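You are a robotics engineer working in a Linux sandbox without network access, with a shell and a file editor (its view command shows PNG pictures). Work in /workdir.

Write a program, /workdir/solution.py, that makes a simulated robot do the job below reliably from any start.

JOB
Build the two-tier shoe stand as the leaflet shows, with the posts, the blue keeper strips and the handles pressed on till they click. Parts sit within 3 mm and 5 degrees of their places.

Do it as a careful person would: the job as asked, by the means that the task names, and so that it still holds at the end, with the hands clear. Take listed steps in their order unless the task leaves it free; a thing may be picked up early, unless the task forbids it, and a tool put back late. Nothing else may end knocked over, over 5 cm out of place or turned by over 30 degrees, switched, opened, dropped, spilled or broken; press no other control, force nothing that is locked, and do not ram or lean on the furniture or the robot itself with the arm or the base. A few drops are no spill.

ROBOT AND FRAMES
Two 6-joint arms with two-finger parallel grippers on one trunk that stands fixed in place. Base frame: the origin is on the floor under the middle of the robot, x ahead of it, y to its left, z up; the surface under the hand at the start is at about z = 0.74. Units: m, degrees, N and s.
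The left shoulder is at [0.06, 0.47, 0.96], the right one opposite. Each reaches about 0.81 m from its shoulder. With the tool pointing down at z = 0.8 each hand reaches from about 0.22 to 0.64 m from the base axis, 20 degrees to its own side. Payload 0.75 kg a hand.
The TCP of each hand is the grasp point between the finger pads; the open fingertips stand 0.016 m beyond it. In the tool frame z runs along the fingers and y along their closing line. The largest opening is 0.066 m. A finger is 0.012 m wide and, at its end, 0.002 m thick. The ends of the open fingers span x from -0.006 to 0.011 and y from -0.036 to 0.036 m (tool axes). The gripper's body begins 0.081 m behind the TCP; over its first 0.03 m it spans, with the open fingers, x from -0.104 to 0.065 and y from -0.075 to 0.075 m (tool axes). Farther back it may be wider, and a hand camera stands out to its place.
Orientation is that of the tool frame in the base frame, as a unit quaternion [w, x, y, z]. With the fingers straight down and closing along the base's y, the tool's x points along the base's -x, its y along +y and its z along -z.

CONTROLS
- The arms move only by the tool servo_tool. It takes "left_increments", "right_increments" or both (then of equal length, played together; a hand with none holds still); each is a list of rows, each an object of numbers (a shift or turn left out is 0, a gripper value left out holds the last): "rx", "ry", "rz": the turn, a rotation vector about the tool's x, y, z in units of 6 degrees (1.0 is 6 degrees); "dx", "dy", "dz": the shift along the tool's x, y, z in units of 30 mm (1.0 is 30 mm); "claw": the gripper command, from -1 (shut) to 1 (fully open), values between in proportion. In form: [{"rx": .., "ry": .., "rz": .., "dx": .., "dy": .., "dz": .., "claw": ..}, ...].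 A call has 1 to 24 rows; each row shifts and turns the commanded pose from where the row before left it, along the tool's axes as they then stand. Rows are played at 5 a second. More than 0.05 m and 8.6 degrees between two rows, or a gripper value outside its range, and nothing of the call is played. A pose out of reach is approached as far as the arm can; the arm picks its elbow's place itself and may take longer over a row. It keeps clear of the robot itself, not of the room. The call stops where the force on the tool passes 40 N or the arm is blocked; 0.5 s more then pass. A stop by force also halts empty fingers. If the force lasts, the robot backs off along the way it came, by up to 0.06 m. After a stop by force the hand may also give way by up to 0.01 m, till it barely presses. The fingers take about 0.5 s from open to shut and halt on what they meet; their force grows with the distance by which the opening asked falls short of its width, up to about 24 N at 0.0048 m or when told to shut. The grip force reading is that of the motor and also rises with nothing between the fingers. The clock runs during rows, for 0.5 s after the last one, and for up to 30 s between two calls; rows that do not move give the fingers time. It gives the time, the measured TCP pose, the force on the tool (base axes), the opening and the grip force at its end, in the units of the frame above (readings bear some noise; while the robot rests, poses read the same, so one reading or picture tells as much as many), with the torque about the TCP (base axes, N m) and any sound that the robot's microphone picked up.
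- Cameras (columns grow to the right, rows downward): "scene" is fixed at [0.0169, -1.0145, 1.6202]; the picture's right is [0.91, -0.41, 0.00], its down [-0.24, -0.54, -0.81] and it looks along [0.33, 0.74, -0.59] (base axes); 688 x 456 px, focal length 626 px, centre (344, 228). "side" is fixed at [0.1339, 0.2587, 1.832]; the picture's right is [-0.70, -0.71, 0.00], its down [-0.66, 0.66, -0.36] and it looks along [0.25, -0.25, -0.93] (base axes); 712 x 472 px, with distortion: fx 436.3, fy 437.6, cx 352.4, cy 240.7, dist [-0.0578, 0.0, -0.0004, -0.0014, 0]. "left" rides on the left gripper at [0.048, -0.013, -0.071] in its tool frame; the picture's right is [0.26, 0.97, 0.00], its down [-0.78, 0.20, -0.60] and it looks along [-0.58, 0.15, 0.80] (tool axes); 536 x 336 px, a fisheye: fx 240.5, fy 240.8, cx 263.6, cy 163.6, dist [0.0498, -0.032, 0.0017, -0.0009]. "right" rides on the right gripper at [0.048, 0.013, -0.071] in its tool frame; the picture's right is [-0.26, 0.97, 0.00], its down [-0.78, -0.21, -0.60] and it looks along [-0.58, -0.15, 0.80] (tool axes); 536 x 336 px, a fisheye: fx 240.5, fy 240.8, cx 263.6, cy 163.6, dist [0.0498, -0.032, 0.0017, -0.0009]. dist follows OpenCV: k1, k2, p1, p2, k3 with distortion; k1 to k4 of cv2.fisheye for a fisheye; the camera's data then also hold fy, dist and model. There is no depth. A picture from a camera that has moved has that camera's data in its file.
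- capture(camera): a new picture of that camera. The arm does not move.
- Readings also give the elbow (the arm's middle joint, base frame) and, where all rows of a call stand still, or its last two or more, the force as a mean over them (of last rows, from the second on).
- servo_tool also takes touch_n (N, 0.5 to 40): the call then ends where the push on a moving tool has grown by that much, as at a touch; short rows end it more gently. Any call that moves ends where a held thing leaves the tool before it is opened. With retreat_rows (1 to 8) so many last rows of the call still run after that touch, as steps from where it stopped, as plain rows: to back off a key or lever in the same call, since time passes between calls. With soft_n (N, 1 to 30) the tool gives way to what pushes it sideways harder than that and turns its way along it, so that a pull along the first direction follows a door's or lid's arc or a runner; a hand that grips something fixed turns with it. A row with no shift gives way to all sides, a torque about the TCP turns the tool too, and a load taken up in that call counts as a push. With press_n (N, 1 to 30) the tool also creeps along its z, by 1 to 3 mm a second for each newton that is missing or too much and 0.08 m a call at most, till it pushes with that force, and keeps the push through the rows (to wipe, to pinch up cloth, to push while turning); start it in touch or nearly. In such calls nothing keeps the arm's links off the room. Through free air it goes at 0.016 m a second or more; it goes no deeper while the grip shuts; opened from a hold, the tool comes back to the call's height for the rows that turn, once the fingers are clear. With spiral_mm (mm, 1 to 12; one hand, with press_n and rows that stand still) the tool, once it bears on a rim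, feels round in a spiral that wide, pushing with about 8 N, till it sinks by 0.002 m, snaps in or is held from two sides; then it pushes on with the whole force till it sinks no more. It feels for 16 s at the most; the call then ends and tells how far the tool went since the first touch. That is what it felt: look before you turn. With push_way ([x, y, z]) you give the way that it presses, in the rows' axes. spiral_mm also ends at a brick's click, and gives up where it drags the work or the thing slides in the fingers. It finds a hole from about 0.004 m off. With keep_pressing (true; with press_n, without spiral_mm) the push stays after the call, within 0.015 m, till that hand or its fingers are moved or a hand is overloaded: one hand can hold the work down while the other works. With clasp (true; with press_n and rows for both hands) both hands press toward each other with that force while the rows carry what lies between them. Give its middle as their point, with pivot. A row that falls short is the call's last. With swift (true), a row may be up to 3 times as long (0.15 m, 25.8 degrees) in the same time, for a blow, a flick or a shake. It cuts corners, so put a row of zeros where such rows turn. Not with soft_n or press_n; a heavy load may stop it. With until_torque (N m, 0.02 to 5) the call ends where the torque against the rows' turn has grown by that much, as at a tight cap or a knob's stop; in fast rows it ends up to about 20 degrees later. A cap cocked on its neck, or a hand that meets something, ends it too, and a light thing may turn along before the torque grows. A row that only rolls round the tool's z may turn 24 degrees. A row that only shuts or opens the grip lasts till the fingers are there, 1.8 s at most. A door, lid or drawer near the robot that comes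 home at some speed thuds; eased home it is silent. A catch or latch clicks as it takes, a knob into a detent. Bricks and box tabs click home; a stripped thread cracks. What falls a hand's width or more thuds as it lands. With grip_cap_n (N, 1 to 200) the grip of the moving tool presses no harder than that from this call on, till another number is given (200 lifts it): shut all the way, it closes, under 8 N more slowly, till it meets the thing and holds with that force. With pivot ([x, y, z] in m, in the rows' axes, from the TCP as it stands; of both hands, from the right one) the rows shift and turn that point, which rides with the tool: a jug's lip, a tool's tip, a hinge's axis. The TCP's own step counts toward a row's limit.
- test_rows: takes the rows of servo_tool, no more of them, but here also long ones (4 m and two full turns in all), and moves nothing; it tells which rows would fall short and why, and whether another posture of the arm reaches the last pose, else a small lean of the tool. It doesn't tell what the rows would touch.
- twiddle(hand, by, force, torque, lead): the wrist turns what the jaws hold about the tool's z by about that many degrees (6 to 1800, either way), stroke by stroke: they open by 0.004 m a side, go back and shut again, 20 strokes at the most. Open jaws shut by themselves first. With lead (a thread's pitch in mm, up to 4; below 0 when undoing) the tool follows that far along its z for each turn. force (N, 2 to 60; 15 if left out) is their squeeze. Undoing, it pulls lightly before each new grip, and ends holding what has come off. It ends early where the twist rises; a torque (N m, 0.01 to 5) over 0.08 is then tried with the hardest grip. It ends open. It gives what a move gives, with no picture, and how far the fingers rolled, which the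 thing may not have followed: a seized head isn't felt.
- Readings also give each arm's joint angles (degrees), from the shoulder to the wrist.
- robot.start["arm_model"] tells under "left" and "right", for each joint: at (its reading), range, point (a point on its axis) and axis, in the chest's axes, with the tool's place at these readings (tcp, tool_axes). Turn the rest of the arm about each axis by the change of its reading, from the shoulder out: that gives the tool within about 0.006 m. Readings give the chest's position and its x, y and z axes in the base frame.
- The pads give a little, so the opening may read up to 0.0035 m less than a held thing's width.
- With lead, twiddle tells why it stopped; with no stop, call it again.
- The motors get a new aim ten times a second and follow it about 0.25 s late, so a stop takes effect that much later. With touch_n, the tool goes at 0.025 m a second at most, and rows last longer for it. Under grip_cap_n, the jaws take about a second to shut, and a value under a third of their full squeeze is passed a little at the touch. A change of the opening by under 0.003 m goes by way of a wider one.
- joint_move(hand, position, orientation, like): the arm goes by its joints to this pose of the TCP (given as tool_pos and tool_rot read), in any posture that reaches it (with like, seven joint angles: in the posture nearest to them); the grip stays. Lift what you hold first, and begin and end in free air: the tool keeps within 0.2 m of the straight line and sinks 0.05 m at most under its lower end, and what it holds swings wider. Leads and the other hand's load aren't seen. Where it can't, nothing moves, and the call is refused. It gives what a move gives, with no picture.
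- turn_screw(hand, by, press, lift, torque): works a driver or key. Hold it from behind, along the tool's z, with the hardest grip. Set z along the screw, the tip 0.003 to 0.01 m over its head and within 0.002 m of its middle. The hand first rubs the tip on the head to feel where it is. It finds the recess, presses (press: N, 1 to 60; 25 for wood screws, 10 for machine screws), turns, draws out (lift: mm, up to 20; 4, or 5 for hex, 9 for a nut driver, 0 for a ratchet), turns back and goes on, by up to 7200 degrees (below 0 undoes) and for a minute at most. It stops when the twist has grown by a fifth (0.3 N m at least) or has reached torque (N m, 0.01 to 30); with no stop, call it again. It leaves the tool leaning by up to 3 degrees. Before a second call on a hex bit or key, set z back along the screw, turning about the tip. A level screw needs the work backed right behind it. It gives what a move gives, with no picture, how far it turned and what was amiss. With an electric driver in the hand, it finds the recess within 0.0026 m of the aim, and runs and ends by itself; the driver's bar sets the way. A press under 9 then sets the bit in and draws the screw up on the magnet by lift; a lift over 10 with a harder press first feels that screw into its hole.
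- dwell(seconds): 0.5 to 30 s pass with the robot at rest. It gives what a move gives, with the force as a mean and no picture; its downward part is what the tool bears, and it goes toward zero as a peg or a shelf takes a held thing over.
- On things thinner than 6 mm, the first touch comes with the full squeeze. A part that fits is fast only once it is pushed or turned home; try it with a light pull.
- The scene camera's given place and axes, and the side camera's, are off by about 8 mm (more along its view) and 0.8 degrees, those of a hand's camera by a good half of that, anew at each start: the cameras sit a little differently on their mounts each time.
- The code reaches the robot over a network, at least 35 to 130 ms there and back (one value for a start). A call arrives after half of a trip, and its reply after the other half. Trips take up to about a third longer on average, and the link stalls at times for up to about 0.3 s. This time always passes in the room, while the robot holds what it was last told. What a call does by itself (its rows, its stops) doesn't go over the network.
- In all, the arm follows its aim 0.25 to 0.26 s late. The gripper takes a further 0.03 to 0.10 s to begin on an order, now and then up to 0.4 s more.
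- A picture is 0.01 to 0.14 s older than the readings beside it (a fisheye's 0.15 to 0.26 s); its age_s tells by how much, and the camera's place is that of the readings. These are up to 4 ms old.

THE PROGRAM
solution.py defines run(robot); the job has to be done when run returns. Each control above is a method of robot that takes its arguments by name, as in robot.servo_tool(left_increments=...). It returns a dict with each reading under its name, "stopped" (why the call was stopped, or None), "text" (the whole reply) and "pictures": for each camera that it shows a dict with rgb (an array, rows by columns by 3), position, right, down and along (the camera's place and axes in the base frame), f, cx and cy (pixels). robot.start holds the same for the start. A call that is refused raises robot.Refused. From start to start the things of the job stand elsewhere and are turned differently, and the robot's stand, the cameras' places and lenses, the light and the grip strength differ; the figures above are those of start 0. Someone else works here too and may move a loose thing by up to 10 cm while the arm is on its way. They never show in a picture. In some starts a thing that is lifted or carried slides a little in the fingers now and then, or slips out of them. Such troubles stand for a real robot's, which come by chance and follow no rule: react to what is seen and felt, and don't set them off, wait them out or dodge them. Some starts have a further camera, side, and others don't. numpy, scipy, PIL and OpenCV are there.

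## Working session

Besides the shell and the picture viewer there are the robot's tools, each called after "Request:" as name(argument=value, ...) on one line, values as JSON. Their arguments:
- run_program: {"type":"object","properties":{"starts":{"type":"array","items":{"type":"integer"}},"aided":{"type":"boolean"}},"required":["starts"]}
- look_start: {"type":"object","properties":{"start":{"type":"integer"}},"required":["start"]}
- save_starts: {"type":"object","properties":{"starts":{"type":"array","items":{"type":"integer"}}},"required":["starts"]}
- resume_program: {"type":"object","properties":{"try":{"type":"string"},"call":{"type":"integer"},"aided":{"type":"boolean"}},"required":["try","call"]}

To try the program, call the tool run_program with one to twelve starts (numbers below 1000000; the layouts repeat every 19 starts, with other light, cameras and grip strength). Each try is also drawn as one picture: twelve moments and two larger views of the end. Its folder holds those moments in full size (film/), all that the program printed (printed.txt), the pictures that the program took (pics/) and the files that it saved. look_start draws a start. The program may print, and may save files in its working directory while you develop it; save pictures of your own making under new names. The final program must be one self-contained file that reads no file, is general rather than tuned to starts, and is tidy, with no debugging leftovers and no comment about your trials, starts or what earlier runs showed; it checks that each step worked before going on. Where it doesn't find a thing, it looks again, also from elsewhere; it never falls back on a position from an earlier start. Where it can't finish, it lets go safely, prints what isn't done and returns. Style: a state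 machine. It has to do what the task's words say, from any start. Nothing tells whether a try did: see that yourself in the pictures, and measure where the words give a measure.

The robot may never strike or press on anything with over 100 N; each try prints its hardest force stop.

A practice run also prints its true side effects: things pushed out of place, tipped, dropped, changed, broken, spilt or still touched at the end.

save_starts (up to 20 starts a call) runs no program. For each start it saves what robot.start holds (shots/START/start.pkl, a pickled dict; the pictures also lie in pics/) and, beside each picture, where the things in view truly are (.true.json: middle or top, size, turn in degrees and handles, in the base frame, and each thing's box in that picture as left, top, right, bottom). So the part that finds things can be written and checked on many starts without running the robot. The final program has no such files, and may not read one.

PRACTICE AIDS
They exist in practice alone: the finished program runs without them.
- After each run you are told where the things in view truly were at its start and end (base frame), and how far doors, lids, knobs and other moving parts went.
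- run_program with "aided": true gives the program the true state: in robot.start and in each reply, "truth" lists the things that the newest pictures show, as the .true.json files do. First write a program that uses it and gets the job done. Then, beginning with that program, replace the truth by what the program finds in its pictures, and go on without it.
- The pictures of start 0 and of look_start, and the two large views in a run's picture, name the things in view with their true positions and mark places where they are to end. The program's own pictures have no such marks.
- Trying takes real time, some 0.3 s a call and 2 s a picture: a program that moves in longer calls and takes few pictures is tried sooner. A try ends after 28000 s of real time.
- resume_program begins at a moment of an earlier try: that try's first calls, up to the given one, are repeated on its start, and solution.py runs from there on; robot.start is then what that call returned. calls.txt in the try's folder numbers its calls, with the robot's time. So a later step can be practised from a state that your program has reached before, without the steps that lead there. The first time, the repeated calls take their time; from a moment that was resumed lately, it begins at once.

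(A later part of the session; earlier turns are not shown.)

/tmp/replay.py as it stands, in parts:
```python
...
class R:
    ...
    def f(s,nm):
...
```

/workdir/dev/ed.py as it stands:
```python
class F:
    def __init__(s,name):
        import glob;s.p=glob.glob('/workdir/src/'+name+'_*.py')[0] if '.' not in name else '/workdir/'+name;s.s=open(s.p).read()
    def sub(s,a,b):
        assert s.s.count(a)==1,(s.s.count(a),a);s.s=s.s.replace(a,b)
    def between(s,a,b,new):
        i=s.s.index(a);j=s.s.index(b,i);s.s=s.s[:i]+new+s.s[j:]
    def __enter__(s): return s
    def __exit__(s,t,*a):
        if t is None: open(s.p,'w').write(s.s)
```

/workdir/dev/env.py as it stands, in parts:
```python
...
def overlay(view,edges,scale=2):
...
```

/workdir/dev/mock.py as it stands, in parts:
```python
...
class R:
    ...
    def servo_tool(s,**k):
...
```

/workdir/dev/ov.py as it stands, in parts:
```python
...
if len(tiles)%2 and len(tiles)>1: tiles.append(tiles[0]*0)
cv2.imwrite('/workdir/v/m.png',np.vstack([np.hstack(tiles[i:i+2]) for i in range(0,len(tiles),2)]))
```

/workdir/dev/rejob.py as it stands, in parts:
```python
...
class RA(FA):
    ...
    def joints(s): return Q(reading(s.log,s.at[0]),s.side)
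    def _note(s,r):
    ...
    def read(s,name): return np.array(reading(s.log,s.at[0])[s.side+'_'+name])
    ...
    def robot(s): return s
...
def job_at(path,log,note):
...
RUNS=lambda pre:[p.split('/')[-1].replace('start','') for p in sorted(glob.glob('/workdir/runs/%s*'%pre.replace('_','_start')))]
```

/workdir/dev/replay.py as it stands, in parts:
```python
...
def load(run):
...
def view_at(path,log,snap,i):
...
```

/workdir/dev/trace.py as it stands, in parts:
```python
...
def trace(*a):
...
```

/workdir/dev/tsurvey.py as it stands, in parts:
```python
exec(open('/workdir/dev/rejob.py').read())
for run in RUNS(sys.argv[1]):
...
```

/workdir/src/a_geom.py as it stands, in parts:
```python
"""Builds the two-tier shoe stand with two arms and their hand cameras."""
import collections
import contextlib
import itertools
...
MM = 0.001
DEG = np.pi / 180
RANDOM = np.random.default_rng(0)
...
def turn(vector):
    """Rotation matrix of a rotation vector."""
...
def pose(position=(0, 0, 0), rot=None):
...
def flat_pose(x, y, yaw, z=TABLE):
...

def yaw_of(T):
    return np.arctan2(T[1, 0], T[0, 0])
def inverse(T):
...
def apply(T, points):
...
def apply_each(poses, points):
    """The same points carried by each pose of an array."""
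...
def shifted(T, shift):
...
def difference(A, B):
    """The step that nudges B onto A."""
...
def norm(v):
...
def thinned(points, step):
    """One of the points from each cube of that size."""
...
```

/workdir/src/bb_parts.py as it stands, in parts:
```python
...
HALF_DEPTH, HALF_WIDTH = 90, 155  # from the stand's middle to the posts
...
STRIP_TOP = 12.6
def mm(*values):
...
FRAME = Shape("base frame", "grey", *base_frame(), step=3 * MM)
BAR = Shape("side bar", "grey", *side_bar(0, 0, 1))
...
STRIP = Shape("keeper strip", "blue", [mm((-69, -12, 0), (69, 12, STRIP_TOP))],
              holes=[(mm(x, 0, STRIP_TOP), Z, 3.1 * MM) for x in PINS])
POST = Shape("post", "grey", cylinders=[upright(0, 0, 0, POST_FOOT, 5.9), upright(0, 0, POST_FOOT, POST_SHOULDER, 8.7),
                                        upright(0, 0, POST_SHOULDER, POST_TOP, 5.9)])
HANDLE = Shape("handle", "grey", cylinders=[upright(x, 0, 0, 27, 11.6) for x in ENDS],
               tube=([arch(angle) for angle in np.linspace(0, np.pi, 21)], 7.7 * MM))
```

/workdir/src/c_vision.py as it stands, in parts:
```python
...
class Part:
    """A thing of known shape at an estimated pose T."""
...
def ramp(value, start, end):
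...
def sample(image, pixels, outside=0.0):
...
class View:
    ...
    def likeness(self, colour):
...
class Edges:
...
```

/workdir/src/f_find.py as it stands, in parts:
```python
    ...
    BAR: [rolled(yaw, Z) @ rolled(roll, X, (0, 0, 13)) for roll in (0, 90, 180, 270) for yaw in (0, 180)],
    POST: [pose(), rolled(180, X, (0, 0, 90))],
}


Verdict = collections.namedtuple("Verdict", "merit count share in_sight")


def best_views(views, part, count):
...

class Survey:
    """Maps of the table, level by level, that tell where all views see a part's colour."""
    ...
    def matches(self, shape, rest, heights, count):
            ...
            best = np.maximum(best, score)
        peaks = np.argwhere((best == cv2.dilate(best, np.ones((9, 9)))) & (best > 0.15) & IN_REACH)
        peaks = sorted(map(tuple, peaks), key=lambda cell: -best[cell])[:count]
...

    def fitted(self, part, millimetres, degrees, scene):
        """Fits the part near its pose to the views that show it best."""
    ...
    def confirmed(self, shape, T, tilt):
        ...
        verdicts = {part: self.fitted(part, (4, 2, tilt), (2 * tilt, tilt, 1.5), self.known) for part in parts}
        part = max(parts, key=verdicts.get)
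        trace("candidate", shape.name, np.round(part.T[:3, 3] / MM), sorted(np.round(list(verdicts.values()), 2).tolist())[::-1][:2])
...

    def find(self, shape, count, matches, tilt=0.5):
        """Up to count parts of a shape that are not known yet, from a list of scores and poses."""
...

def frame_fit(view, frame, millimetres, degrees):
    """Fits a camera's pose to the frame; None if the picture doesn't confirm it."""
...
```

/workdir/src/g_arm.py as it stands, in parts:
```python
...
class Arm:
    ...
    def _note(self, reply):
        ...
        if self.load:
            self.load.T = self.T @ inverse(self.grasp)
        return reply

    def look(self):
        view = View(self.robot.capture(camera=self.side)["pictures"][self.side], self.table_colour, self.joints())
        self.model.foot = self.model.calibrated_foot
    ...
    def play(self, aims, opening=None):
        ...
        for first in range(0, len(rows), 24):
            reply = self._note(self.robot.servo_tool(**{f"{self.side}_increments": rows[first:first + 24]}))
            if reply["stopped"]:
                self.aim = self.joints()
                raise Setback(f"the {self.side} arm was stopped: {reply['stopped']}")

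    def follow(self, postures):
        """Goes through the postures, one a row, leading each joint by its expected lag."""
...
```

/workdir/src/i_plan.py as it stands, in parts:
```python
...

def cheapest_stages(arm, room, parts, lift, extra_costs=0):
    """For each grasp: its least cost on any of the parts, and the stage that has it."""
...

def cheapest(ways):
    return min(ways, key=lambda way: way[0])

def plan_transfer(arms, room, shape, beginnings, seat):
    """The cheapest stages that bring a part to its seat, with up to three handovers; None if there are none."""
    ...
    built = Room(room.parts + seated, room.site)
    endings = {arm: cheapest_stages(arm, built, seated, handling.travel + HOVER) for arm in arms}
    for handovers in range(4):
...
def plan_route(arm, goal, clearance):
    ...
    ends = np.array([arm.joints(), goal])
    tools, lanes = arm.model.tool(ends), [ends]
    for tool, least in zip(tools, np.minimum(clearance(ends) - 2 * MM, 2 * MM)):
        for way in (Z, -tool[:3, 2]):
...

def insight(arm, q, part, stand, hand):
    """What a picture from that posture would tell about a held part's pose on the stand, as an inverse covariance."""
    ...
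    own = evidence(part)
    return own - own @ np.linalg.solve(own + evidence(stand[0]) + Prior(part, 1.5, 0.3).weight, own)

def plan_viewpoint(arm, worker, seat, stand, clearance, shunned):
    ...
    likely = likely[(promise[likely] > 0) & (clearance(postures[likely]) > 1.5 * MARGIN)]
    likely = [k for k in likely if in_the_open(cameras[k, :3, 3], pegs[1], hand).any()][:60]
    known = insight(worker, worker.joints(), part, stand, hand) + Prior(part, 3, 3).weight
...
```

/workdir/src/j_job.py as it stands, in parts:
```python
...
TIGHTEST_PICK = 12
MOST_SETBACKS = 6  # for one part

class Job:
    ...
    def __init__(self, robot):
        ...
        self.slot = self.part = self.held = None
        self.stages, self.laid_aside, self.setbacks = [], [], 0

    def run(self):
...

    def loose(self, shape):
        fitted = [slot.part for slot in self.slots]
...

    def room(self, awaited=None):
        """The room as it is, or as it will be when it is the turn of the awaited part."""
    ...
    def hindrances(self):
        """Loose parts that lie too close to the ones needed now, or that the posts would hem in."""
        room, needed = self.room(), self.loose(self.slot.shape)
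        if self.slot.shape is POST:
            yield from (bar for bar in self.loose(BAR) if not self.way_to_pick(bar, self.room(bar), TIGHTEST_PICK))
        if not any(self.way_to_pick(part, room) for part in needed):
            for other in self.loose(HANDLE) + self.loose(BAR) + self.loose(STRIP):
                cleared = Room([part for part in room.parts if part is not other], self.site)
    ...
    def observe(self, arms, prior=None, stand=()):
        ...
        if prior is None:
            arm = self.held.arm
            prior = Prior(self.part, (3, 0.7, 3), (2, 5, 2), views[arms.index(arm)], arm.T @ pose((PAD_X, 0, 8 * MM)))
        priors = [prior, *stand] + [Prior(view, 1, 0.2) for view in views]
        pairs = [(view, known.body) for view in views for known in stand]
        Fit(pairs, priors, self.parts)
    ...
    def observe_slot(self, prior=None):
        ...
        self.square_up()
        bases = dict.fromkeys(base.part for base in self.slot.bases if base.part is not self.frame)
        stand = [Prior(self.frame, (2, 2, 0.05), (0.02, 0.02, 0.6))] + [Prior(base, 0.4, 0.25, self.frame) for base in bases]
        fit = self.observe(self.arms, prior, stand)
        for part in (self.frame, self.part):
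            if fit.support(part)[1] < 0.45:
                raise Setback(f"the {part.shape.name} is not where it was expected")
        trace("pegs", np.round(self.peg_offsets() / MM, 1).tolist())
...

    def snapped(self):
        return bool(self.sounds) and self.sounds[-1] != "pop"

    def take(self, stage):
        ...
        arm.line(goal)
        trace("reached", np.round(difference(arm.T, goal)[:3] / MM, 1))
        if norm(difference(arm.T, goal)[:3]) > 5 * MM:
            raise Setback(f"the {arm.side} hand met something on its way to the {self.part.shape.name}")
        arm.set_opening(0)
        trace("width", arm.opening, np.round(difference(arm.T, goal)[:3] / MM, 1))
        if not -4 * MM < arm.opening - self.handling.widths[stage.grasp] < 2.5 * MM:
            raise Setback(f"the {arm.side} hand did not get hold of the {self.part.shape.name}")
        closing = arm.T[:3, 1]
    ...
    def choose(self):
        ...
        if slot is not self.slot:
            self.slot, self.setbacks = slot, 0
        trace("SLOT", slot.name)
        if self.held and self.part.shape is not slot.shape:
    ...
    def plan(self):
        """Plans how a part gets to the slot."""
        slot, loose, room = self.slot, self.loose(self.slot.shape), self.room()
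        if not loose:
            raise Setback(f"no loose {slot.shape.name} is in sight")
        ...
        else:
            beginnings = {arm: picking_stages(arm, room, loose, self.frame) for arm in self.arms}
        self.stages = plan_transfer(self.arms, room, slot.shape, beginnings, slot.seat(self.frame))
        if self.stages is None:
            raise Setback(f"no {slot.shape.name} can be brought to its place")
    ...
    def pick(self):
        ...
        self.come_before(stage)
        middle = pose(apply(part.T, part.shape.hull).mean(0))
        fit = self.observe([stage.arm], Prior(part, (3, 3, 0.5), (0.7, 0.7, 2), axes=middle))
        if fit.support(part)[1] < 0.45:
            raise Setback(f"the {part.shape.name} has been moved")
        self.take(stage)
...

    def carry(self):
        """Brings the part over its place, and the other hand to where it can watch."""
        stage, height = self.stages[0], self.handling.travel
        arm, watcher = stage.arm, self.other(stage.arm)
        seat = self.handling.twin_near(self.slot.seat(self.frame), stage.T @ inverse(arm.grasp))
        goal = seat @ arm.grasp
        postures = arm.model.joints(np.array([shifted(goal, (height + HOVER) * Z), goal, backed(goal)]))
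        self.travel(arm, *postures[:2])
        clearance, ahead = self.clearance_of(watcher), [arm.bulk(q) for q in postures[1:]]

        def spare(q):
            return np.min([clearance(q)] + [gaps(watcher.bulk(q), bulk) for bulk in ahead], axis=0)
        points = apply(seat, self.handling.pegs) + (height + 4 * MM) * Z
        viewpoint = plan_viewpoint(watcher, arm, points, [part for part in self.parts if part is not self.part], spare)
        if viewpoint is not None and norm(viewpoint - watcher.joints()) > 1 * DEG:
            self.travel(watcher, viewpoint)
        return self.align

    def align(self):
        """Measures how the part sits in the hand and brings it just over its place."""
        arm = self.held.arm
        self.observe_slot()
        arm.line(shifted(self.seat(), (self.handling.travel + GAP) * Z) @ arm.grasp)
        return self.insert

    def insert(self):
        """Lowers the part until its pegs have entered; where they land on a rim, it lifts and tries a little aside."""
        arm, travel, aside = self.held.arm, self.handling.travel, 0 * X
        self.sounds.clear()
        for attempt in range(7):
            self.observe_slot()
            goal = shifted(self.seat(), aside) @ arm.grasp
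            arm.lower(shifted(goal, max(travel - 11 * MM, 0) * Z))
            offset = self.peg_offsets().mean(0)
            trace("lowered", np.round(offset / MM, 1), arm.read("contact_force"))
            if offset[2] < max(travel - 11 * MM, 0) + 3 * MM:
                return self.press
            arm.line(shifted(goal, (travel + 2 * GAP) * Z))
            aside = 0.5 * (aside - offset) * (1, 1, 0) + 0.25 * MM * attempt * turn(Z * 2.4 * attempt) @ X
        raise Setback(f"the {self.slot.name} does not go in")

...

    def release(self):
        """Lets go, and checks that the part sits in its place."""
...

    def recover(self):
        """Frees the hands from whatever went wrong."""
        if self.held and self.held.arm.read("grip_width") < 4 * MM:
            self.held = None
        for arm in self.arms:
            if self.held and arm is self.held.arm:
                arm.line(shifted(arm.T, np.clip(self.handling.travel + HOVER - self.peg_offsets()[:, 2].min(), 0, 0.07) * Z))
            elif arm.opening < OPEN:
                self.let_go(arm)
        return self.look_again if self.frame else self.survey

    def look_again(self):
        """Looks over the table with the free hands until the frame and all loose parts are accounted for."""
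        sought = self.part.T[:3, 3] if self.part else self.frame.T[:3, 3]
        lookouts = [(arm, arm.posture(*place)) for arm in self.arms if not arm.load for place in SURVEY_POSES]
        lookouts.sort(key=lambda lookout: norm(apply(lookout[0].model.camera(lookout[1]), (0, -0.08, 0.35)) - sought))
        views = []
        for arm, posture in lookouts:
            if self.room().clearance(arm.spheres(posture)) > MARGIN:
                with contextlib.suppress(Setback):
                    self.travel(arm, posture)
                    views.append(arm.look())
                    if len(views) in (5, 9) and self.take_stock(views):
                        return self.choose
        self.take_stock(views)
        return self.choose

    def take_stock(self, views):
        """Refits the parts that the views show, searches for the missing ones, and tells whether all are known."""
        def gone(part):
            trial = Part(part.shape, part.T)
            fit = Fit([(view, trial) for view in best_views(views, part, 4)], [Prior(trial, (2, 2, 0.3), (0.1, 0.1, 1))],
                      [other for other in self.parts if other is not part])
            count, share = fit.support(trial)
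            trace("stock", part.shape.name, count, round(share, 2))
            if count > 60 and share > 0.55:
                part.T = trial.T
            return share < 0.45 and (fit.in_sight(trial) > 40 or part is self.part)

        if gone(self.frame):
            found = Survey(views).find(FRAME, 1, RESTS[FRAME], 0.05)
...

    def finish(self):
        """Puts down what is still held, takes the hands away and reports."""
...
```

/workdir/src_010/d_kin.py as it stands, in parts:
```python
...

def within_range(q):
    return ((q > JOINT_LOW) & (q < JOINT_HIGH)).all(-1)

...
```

```bash
cd /workdir; export OMP_NUM_THREADS=1 OPENBLAS_NUM_THREADS=1; cat > /tmp/e.py <<'E'
exec(open('dev/ed.py').read())
with F('f') as f:
    f.between('    def fitted(self','def frame_fit','''    def strays(self, shape):
        """Scores and poses, raised and tilted in any way, in which a shape explains colour that no known part does."""
        grid, votes, voters = TABLE_GRID + np.arange(1, 54)[:, None, None, None] * CELL * Z, 0, 1
        for view, unexplained in zip(self.views, self.unexplained):
            like = view.likeness(shape.colour)
            fresh = view.usable * (1 - view.cover([part for part in self.known if part.shape.colour == shape.colour]))
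            pixels = view.project(grid)
            votes = votes + sample(like * fresh - (1 - like) * unexplained, pixels)
            voters = voters + sample(view.usable, pixels)
        volume = votes / voters * IN_REACH
        core, spots = thinned(shape.flesh, 12 * MM), grid[volume >= min(0.25, volume.max())]

        def scores(poses):
            places = (apply_each(poses, core) - grid[0, 0, 0]) / CELL
            return map_coordinates(volume, np.moveaxis(places, -1, 0)[::-1], order=1, cval=-0.5).mean(-1)

        anchors = RANDOM.choice(spots, 60000)
        poses = scattered(len(anchors), 0, (180, 15, 180)) @ pose(rot=RESTS[shape][-1][0][:3, :3])
        poses[:, :3, 3] = anchors - np.einsum("nij,nj->ni", poses[:, :3, :3], RANDOM.choice(core, len(anchors)))
        poses, middle = poses[np.argsort(-scores(poses))[:100]], pose(core.mean(0))
        for _ in range(12):
            changes = scattered(100, 20 * RANDOM.random((100, 3)) ** 3, 15 * RANDOM.random((100, 3)) ** 3)
            trials = poses[:, None] @ middle @ np.vstack([[pose()], changes]) @ inverse(middle)
            poses = trials[np.arange(len(poses)), scores(trials).argmax(1)]
        poses = poses[np.argsort(-scores(poses))]
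        places = (poses @ middle)[:, :3, 3]
        poses = poses[~np.tril(norm(places[:, None] - places) < 15 * MM, -1).any(1)][:5]
        return [match for match in zip(scores(poses), poses) if match[0] > 0.1]

    def confirmed(self, shape, T, doubt):
        """The part, fitted to the pictures' edges near that pose, or None if they don't show it."""
        parts = [Part(shape, T @ twin) for twin in LOOK_ALIKES.get(shape, [pose()])]
        verdicts = {part: refit(part, self.views, self.known, *doubt) for part in parts}
        part = max(parts, key=verdicts.get)
        trace("candidate", shape.name, np.round(part.T[:3, 3] / MM), sorted(np.round(list(verdicts.values()), 2).tolist())[::-1][:2])
        return part if verdicts[part].sure else None

    def find(self, shape, count, matches, doubt):
        """Up to count parts of a shape that are not known yet, from a list of scores and poses."""
        found = []
        for _, T in sorted(matches, key=lambda match: -match[0]):
            if len(found) < count and not overlaps(Part(shape, T), self.known):
                trace("score", round(_, 2))
                part = self.confirmed(shape, T, doubt)
                if part and not overlaps(part, self.known):
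                    found.append(part)
                    self.known.append(part)
        return found

    def find_resting(self, shape, count, rests):
        matches = [match for rest, heights in rests for match in self.matches(shape, rest, mm(*heights), 3 * count + 3)]
        return self.find(shape, count, matches, RESTING_DOUBT)


''')
    f.sub('''Verdict = collections.namedtuple("Verdict", "merit count share in_sight")

''','''# How far (mm, degrees) a part may be from its first estimate, in its level axes.
RESTING_DOUBT = (4, 2, 0.5), (1, 0.5, 1.5)
STRAY_DOUBT = (6, 3, 3), (15, 3, 3)

''')
    f.sub('''class Survey:''','''class Verdict:
    """What a fit says of a part: whether it is surely there, or surely not."""

    def __init__(self, fit, part):
        count, share = fit.support(part)
        self.merit = fit.merit(part)
        self.there = count > 60 and share > (0.5 if part.shape is POST else 0.6) and self.merit > 0.25 * count
        self.gone = fit.in_sight(part) > 60 and share < 0.4
        trace("stock", part.shape.name, np.round(part.T[:3, 3] / MM), count, round(share, 2), round(self.merit))


def refit(part, views, scene, millimetres, degrees):
    """Fits a part near its pose to those of the views that show it best."""
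    views = best_views(views, part, 5)
    cameras, prior = [view.T for view in views], Prior(part, millimetres, degrees, axes=level_axes(part))
    seek(prior, views, scene + [part])
    fit = Fit([(view, part) for view in views], [prior] + [Prior(view, 0.7, 0.1) for view in views], scene, reach=2)
    verdict = Verdict(fit, part)
    for view, camera in zip(views, cameras):
        view.T = camera
    return verdict


class Survey:''')
    f.between('        part = max(parts, key=verdicts.get)','    def find(self','''        part = max(parts, key=lambda part: verdicts[part].merit)
        return part if verdicts[part].there else None

''')
    f.sub('(best > 0.15)','(best > 0.2)')
    f.sub('''    POST: [pose(), rolled(180, X, (0, 0, 90))],
''','''    POST: [pose(), rolled(180, X, (0, 0, 90))],
    STRIP: [rolled(roll, X, (0, 0, STRIP_TOP / 2)) for roll in (0, 90, 180, 270)],
''')
with F('a') as f:
    f.sub('import collections\n','')
    f.sub('''def yaw_of''','''def scattered(count, millimetres, degrees):
    """Random poses with these spreads along and about the axes."""
    poses = np.tile(pose(), (count, 1, 1))
    poses[:, :3, 3] = RANDOM.normal(size=(count, 3)) * millimetres * MM
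    poses[:, :3, :3] = Rotation.from_euler("xyz", RANDOM.normal(size=(count, 3)) * degrees * DEG).as_matrix()
    return poses


def yaw_of''')
with F('g') as f:
    f.sub('''            self.load.T = self.T @ inverse(self.grasp)
        return reply
''','''            self.load.T = self.T @ inverse(self.grasp)
        if reply.get("stopped"):
            self.aim = self.joints()
            raise Setback(f"the {self.side} arm was {reply['stopped']}")
''')
    f.between('            reply = self._note(self.robot.servo_tool','    def follow','''            self._note(self.robot.servo_tool(**{f"{self.side}_increments": rows[first:first + 24]}))

''')
with F('i') as f:
    f.between('def cheapest_stages','def cheapest(','''def cheapest_stages(arm, room, parts, lift, whim, extra_costs=0):
    """For each grasp: its least cost on any of the parts, and the stage that has it; whim adds chance to the costs."""
    handling = HANDLING[parts[0].shape]
    poses = np.concatenate([part.T @ handling.all_grasps for part in parts])
    costs = grasp_costs(arm, room, poses, handling.opening, lift) + whim * RANDOM.random(poses.shape[:2])
    costs += np.repeat(extra_costs + whim * RANDOM.random(len(parts)), len(handling.twins))[:, None]
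    return [(costs[best, k], [Stage(arm, poses[best, k], k, parts[best // len(handling.twins)])])
            for k, best in enumerate(costs.argmin(0))]


def picking_stages(arm, room, parts, frame, whim=0):
    """The ways to pick up one of the parts; those go first that the stand would hem in or the other arm can't reach."""
    places = np.array([part.T[:3, 3] for part in parts])
    apart = cKDTree(apply(frame.T, FRAME.hull)).query(places)[0]
    extra = 40 * np.minimum(apart, 0.16) - 8 * arm.sign * places[:, 1]
    return cheapest_stages(arm, room, parts, LIFT, whim, extra - extra.min())


''')
    f.sub('beginnings, seat):','beginnings, seat, whim):')
    f.sub('handling.travel + HOVER) for arm','handling.travel + HOVER, whim) for arm')
    f.sub('''    tools, lanes = arm.model.tool(ends), [ends]
''','''    if clearance(ends)[1] < -4 * MM or not within_range(goal, -3 * DEG):
        return None
    tools, lanes = arm.model.tool(ends), [ends]
''')
    f.sub("    return own - own @ np.linalg.solve(own + evidence(stand[0]) + Prior(part, 1.5, 0.3).weight, own)","""    bearings = sum(map(evidence, landmarks(stand))) + Prior(part, 1.5, 0.3).weight
    return own - own @ np.linalg.solve(own + bearings, own)""")
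    f.sub('''def insight(''','''def landmarks(stand):
    return [part for part in stand if part.shape in (FRAME, POST, BAR)]


def insight(''')
    f.sub('.any()][:60]','.any()][:100]');f.sub('[:500]','[:700]')
    f.s=f.s.rstrip('\n')+'''


def sight_of(arm, cameras, points):
    """How well the arm's camera would see each point from each of these poses, from 0 to 1."""
    local = apply_each(inverse(cameras), points)
    steepness = (cameras[..., 2, 3, None] - points[:, 2]) / norm(local)
    return sample(arm.clear_sight, arm.lens.project(local, pose())) * ramp(norm(local), 0.6, 0.3) * ramp(steepness, 0.3, 0.7)


def plan_lookout(arm, points, interest, eyes, clearance):
    """The worth and the posture of the best view of the points that is not taken from near the earlier eyes."""
    postures = RANDOM.choice(arm.library, 2500)
    postures = postures[clearance(postures) > 2 * MARGIN]
    cameras = arm.model.camera(postures)
    worth = sight_of(arm, cameras, points) @ interest / (1 + norm((postures - arm.joints()) * JOINT_LEVERS))
    for eye in eyes:
        worth *= ramp(norm(cameras[:, :3, 3] - eye), 0.04, 0.16)
    return worth.max(), postures[worth.argmax()]

'''
with F('d') as f:
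    f.sub('''def within_range(q):
    return ((q > JOINT_LOW) & (q < JOINT_HIGH)).all(-1)''','''def within_range(q, spare=0):
    return ((q > JOINT_LOW + spare) & (q < JOINT_HIGH - spare)).all(-1)''')
with F('j') as f:
    f.sub('''        self.stages, self.laid_aside, self.setbacks = [], [], 0
''','''        self.stages, self.laid_aside, self.watched_from = [], [], []
        self.setbacks = self.attempts = 0
        self.aside = 0 * X
''')
    f.sub('MOST_SETBACKS = 6','MOST_SETBACKS = 8')
    f.between('    def loose(self','    def room(self','''    def stand(self):
        return [slot.part for slot in self.slots if slot.part]

    def loose(self, *shapes):
        return [part for shape in shapes for part in self.parts if part.shape is shape and part not in self.stand()]

    def fallen_in(self, *shapes):
        """The loose parts that lie on the stand or within its frame."""
        return [part for part in self.loose(*shapes) if np.any(
            (abs(apply(inverse(self.frame.T) @ part.T, part.shape.hull)[:, :2]) < mm(HALF_DEPTH, HALF_WIDTH)).all(1))]

''')
    f.sub('''"""Loose parts that lie too close to the ones needed now, or that the posts would hem in."""
        room, needed = self.room(), self.loose(self.slot.shape)
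''','''"""Loose parts that lie on the stand, or too close to the ones needed now, or where the posts would hem them in."""
        room, needed = self.room(), self.loose(self.slot.shape)
        yield from (part for part in self.fallen_in(*HANDLING) if part not in needed)
''')
    f.sub('self.loose(HANDLE) + self.loose(BAR) + self.loose(STRIP)','self.loose(HANDLE, BAR, STRIP)')
    f.sub('''            arm = self.held.arm
            prior = Prior(''','''            arm = self.held.arm
            if arm.read("grip_width") < 4 * MM:
                raise Setback(f"the {self.part.shape.name} has slipped out of the hand")
            prior = Prior(''')
    f.between('        bases = dict.fromkeys','        fit = self.observe(self.arms, prior','''        stand = [Prior(self.frame, (2, 2, 0.05), (0.02, 0.02, 0.6))]
        stand += [Prior(part, 0.4, 0.2, self.frame) for part in landmarks(self.stand()[1:])]
''')
    f.sub('''            if fit.support(part)[1] < 0.45:
                raise Setback(f"the {part.shape.name} is not where''','''            if fit.support(part)[1] < 0.4:
                raise Setback(f"the {part.shape.name} is not where''')
    f.between('        trace("reached"','        arm.set_opening(0)','''        trace("reached", np.round(difference(arm.T, goal)[:3] / MM, 1))
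        if norm(difference(arm.T, goal)[:3]) > 3.5 * MM:
            arm.line(goal)
            trace("reached", np.round(difference(arm.T, goal)[:3] / MM, 1))
        if np.any(abs((inverse(goal) @ arm.T)[:3, 3]) > mm(8, 4, 5)):
            raise Setback(f"the {arm.side} hand met something on its way to the {self.part.shape.name}")
''')
    f.sub('''            self.slot, self.setbacks = slot, 0
''','''            self.slot, self.setbacks, self.attempts, self.watched_from = slot, 0, 0, []
''')
    f.sub('''        slot, loose, room = self.slot, self.loose(self.slot.shape), self.room()
''','''        slot, room, whim = self.slot, self.room(), max(self.setbacks - 1, 0)
        loose = [part for part in self.fallen_in(slot.shape) if self.way_to_pick(part, room)] or self.loose(slot.shape)
''')
    f.sub('picking_stages(arm, room, loose, self.frame)','picking_stages(arm, room, loose, self.frame, whim)')
    f.sub('slot.seat(self.frame))\n        if self.stages is None','slot.seat(self.frame), whim)\n        if self.stages is None')
    f.between('        middle = pose(apply(part.T, part.shape.hull)','            raise Setback(f"the {part.shape.name} has been moved','''        fit = self.observe([stage.arm], Prior(part, (3, 3, 0.7), (1, 0.7, 2), axes=level_axes(part)))
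        if fit.support(part)[1] < (0.4 if part.shape is POST else 0.55):
''')
    f.between('    def carry(self)','    def release(self)','''    def carry(self):
        """Brings the part over its place."""
        stage, arm = self.stages[0], self.held.arm
        goal = self.handling.twin_near(self.slot.seat(self.frame), stage.T @ inverse(arm.grasp)) @ arm.grasp
        self.travel(arm, *arm.model.joints(np.array([shifted(goal, (self.handling.travel + HOVER) * Z), goal])))
        return self.watch

    def watch(self):
        """Takes the other hand to where its camera sees best how the part goes in."""
        arm, watcher = self.held.arm, self.other(self.held.arm)
        goal, clearance = self.seat() @ arm.grasp, self.clearance_of(watcher)
        ahead = [arm.bulk(q) for q in arm.model.joints(np.array([goal, backed(goal), shifted(goal, STAND_OFF * Z)]))]

        def spare(q):
            return np.min([clearance(q)] + [gaps(watcher.bulk(q), bulk) for bulk in ahead], axis=0)
        viewpoint = plan_viewpoint(watcher, arm, self.seat(), self.stand(), spare, self.watched_from[-3:])
        if viewpoint is not None:
            self.watched_from.append(watcher.model.camera(viewpoint)[:3, 3])
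            if norm(viewpoint - watcher.joints()) > 1 * DEG:
                self.travel(watcher, viewpoint)
        return self.align

    def align(self):
        """Measures how the part sits in the hand and brings it just over its place."""
        self.observe_slot()
        self.held.arm.line(self.tool_over_seat(self.handling.travel + GAP))
        self.aside = 0 * X
        return self.insert

    def insert(self):
        """Lowers the part until its pegs have entered."""
        arm, entry = self.held.arm, max(self.handling.travel - 11 * MM, 0)
        self.sounds.clear()
        self.observe_slot()
        goal = shifted(self.tool_over_seat(entry), self.aside)
        arm.lower(goal)
        trace("lowered", np.round(self.peg_offsets().mean(0) / MM, 1), arm.read("contact_force"))
        if self.height() > entry + 3 * MM:
            arm.press(goal, 3)
            trace("pressed", 3, np.round(self.peg_offsets().mean(0) / MM, 1), arm.read("contact_force"))
        return self.press if self.snapped() or self.height() < entry + 3 * MM else self.withdraw

    def press(self):
        """Pushes the part home, harder and harder if it is to click."""
        arm, goal = self.held.arm, self.tool_over_seat(0)
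        if self.height() > 3 * MM:
            arm.lower(goal, 4 * MM)
        for newtons in (5, 10, 16) if self.handling.snaps else (2, 5, 9):
            if not self.is_home():
                arm.press(goal, newtons)
                trace("pressed", newtons, np.round(self.peg_offsets().mean(0) / MM, 1), arm.read("contact_force"))
        return self.release if self.is_home() else self.withdraw

    def withdraw(self):
        """Lifts a part that did not go in, to try again a little aside or to watch it from elsewhere."""
        offset = self.peg_offsets().mean(0)
        self.held.arm.line(self.tool_over_seat(self.handling.travel + 2 * GAP))
        self.attempts += 1
        if self.attempts % 6 == 0:
            raise Setback(f"the {self.slot.name} does not go in")
        if self.snapped():
            return self.press
        spiral = 0.3 * MM * min(self.attempts, 6) * turn(Z * 2.4 * self.attempts) @ X
        self.aside = 0.5 * (self.aside - offset) * (1, 1, 0) + spiral
        return self.insert if self.attempts % 3 else self.watch

''')
    f.sub('''    def snapped(self):
        return bool(self.sounds) and self.sounds[-1] != "pop"
''','''    def height(self):
        return self.peg_offsets()[:, 2].mean()

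    def tool_over_seat(self, height):
        return shifted(self.seat(), height * Z) @ self.held.arm.grasp

    def snapped(self):
        return bool(self.sounds) and self.sounds[-1] != "pop"

    def is_home(self):
        return self.snapped() if self.handling.snaps else self.height() < 1.5 * MM
''')
    f.between('    def recover(self)','    def finish(self)','''    def recover(self):
        """Frees the hands from whatever went wrong."""
        if self.held and self.held.arm.read("grip_width") < 4 * MM:
            self.held = None
        for arm in self.arms:
            if arm.opening < OPEN and not (self.held and arm is self.held.arm):
                self.let_go(arm)
        if self.held and norm(self.peg_offsets().mean(0)) < self.handling.travel + 2 * GAP:
            self.held.arm.line(shifted(self.held.arm.T, (self.handling.travel + HOVER - self.height()) * Z))
        return self.look_again if self.frame else self.survey

    def look_again(self):
        """Looks from ever new places, first where the trouble was, until the frame and all parts are accounted for."""
        points = TABLE_GRID[::10, ::10][IN_REACH[::10, ::10]]
        interest = 0.1 + np.exp(-(norm((points - (self.part or self.frame).T[:3, 3])[:, :2]) / 0.2) ** 2)
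        views = []
        for _ in range(3):
            for _ in range(5):
                eyes = [view.T[:3, 3] for view in views]
                lookouts = {arm: plan_lookout(arm, points, interest, eyes, self.clearance_of(arm))
                            for arm in self.arms if not arm.load}
                arm = max(lookouts, key=lambda arm: lookouts[arm][0])
                with contextlib.suppress(Setback):
                    self.travel(arm, lookouts[arm][1])
                    views.append(arm.look())
                    interest *= 1 - 0.3 * sight_of(arm, views[-1].T, points)
            if views and self.take_stock(views):
                break
        return self.choose

    def take_stock(self, views):
        """Refits the parts that the views show, searches for the missing ones, and tells whether all are known."""
        def gone(part):
            trial, others = Part(part.shape, part.T), [other for other in self.parts if other is not part]
            verdict = refit(trial, views, others, *STRAY_DOUBT if part is self.part else RESTING_DOUBT)
            if verdict.there:
                part.T = trial.T
            return not verdict.there if part is self.part else verdict.gone

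        def missing(shape):
            return sum(slot.shape is shape for slot in self.slots) - sum(part.shape is shape for part in survey.known)

        if gone(self.frame):
            found = Survey(views).find_resting(FRAME, 1, RESTS[FRAME])
            if not found:
                return False
            self.frame.T = max(found[0].T @ HALF_TURNS, key=lambda T: T[0, 0])
        self.frame.T = flat_pose(*self.frame.T[:2, 3], yaw_of(self.frame.T))
        self.square_up()
        loads = [arm.load for arm in self.arms]
        lost = [part for part in self.loose(*HANDLING) if part not in loads and gone(part)]
        survey = Survey(views, [part for part in self.parts if part not in lost])
        for shape in filter(missing, HANDLING):
            survey.find(shape, missing(shape), survey.strays(shape), STRAY_DOUBT)
        for shape in filter(missing, HANDLING):
            survey.find_resting(shape, missing(shape), RESTS[shape])
        self.parts = survey.known
        trace("known", len(self.parts))
        return len(self.parts) == len(self.slots)

''')
E
python3 /tmp/e.py; cat > dev/tstock.py <<'E'
exec(open('/workdir/dev/rejob.py').read())
tiles=[]
for run in RUNS(sys.argv[1]):
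    path,log,notes=load(run)
    for k,n in enumerate(notes):
        if n[1]!='look_again' or (len(sys.argv)>2 and not any(abs(n[0]-int(a))<6 for a in sys.argv[2:])): continue
        j=job_at(path,log,n);end=notes[k+1][0] if k+1<len(notes) else len(log);t=time.time()
        views=[view_at(path,log,n[2],i) for i in range(n[0],end) if log[i][0]=='capture'][:int(os.environ.get('N',99))];L=[];trace=lambda*a:L.append(a);old=list(j.parts)
        ok=j.take_stock(views);new=[p for p in j.parts if p not in old]
        print(run,n[0],len(views),ok,len(j.parts),[(p.shape.name,np.round(p.T[:3,3]/MM).tolist(),np.round(p.T[2,:3],2).tolist()) for p in new],'%.0fs'%(time.time()-t),flush=True)
        if os.environ.get('V'):
            for a in L:
                if a[0]!='stock' or .01<a[4]<.7 or any(b[0]=='score' for b in L[:[id(x) for x in L].index(id(a))]): print('   ',*a)
        for p in new or ([j.part] if os.environ.get('V') else []):
            for v in best_views(views,p,3):
                e=Edges(v,p,j.parts)
                if len(e.point): e.search(np.full(len(e.point),2))
                tiles.append(overlay(v,[e] if len(e.point) else [],1))
if tiles:
    tiles+=[tiles[0]*0]*(-len(tiles)%3);cv2.imwrite('/workdir/v/m.png',np.vstack([np.hstack(tiles[i:i+3]) for i in range(0,len(tiles),3)])[...,::-1])
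E
V=1 python3 dev/tstock.py 010_75 62 136
```

```text
010_75 63 5 True 21 [('rod', [473.0, 251.0, 757.0], [-0.0, -0.0, 1.0])] 29s
    stock rod [462. 247. 800.] 381 0.46 159
    stock post [ 316. -268.  746.] 64 0.64 44
    stock post [ 324. -323.  746.] 41 0.56 25
    score 0.52
    stock rod [ 748. -239.  914.] 20 0.1 -72
    score 0.52
    stock rod [ 750. -365.  928.] 0 0.0 -89
    score 0.52
    stock rod [ 740. -311.  931.] 9 0.06 -83
    score 0.52
    stock rod [ 728. -205.  904.] 29 0.19 -22
    score 0.51
    stock rod [ 741. -325.  921.] 10 0.07 -78
    score 0.6
    stock rod [473. 251. 757.] 833 0.89 601
    known 21
010_75 137 5 True 21 [('rod', [520.0, 147.0, 746.0], [-0.0, 0.0, 1.0])] 27s
    stock rod [505.  82. 858.] 244 0.34 17
    stock post [ 314. -268.  746.] 5 0.4 -11
    score 0.76
    stock rod [ 663. -278.  898.] 98 0.28 -82
    score 0.75
    stock rod [ 661. -258.  916.] 71 0.17 -128
    score 0.75
    stock rod [ 715. -255.  883.] 124 0.24 -42
    score 0.75
    stock rod [ 693. -284.  897.] 48 0.13 -128
    score 0.75
    stock rod [ 744. -264.  858.] 166 0.29 -27
    score 0.41
    stock rod [ 525. -700.  757.] 2 0.05 -41
    score 0.33
    stock rod [497. 101. 757.] 429 0.54 160
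    score 0.33
    stock rod [ 528. -701.  745.] 0 0.0 -51
    score 0.31
    stock rod [477.  52. 757.] 428 0.52 159
    score 0.28
    stock rod [520. 147. 746.] 462 0.66 208
    known 21
```

```bash
cd /workdir; ls; wc -l src/*.py dev/*; cat dev/build.sh
```

```text
__pycache__
dev
pics
runs
shots
solution.py
src
src_010
start0
v
     105 src/a_geom.py
     111 src/b_shapes.py
      54 src/bb_parts.py
     331 src/c_vision.py
      86 src/d_kin.py
      64 src/e_calib.py
     213 src/f_find.py
     201 src/g_arm.py
     101 src/h_kit.py
     326 src/i_plan.py
     470 src/j_job.py
      40 dev/basic.py
       1 dev/build.sh
      15 dev/cap.py
      25 dev/cases.py
      31 dev/dimfit.py
      10 dev/ed.py
      24 dev/env.py
       7 dev/jm.py
      38 dev/kin.py
       2 dev/layouts.py
      19 dev/logs.py
      74 dev/mock.py
      15 dev/models005.pkl
      13 dev/mont.py
      13 dev/ov.py
      18 dev/plot.py
      27 dev/pshapes.py
      23 dev/rejob.py
      17 dev/replay.py
  165945 dev/res.pkl
      19 dev/sum.py
      34 dev/tail.py
       2 dev/tr.sh
      37 dev/trace.py
      20 dev/tstock.py
      15 dev/tsurvey.py
       6 dev/world22.pkl
       7 dev/world23.pkl
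       8 dev/world25.pkl
       6 dev/world28.pkl
       4 dev/world30.pkl
       9 dev/world34.pkl
       3 dev/world40.pkl
      11 dev/world42.pkl
       6 dev/world45.pkl
       8 dev/world46.pkl
       9 dev/world47.pkl
       9 dev/world48.pkl
      10 dev/world51.pkl
       9 dev/world52.pkl
  168651 total
cd /workdir; cat src/*.py dev/trace.py ${1:-/tmp/exp.py} dev/tail.py > solution.py; python3 -m py_compile solution.py
```

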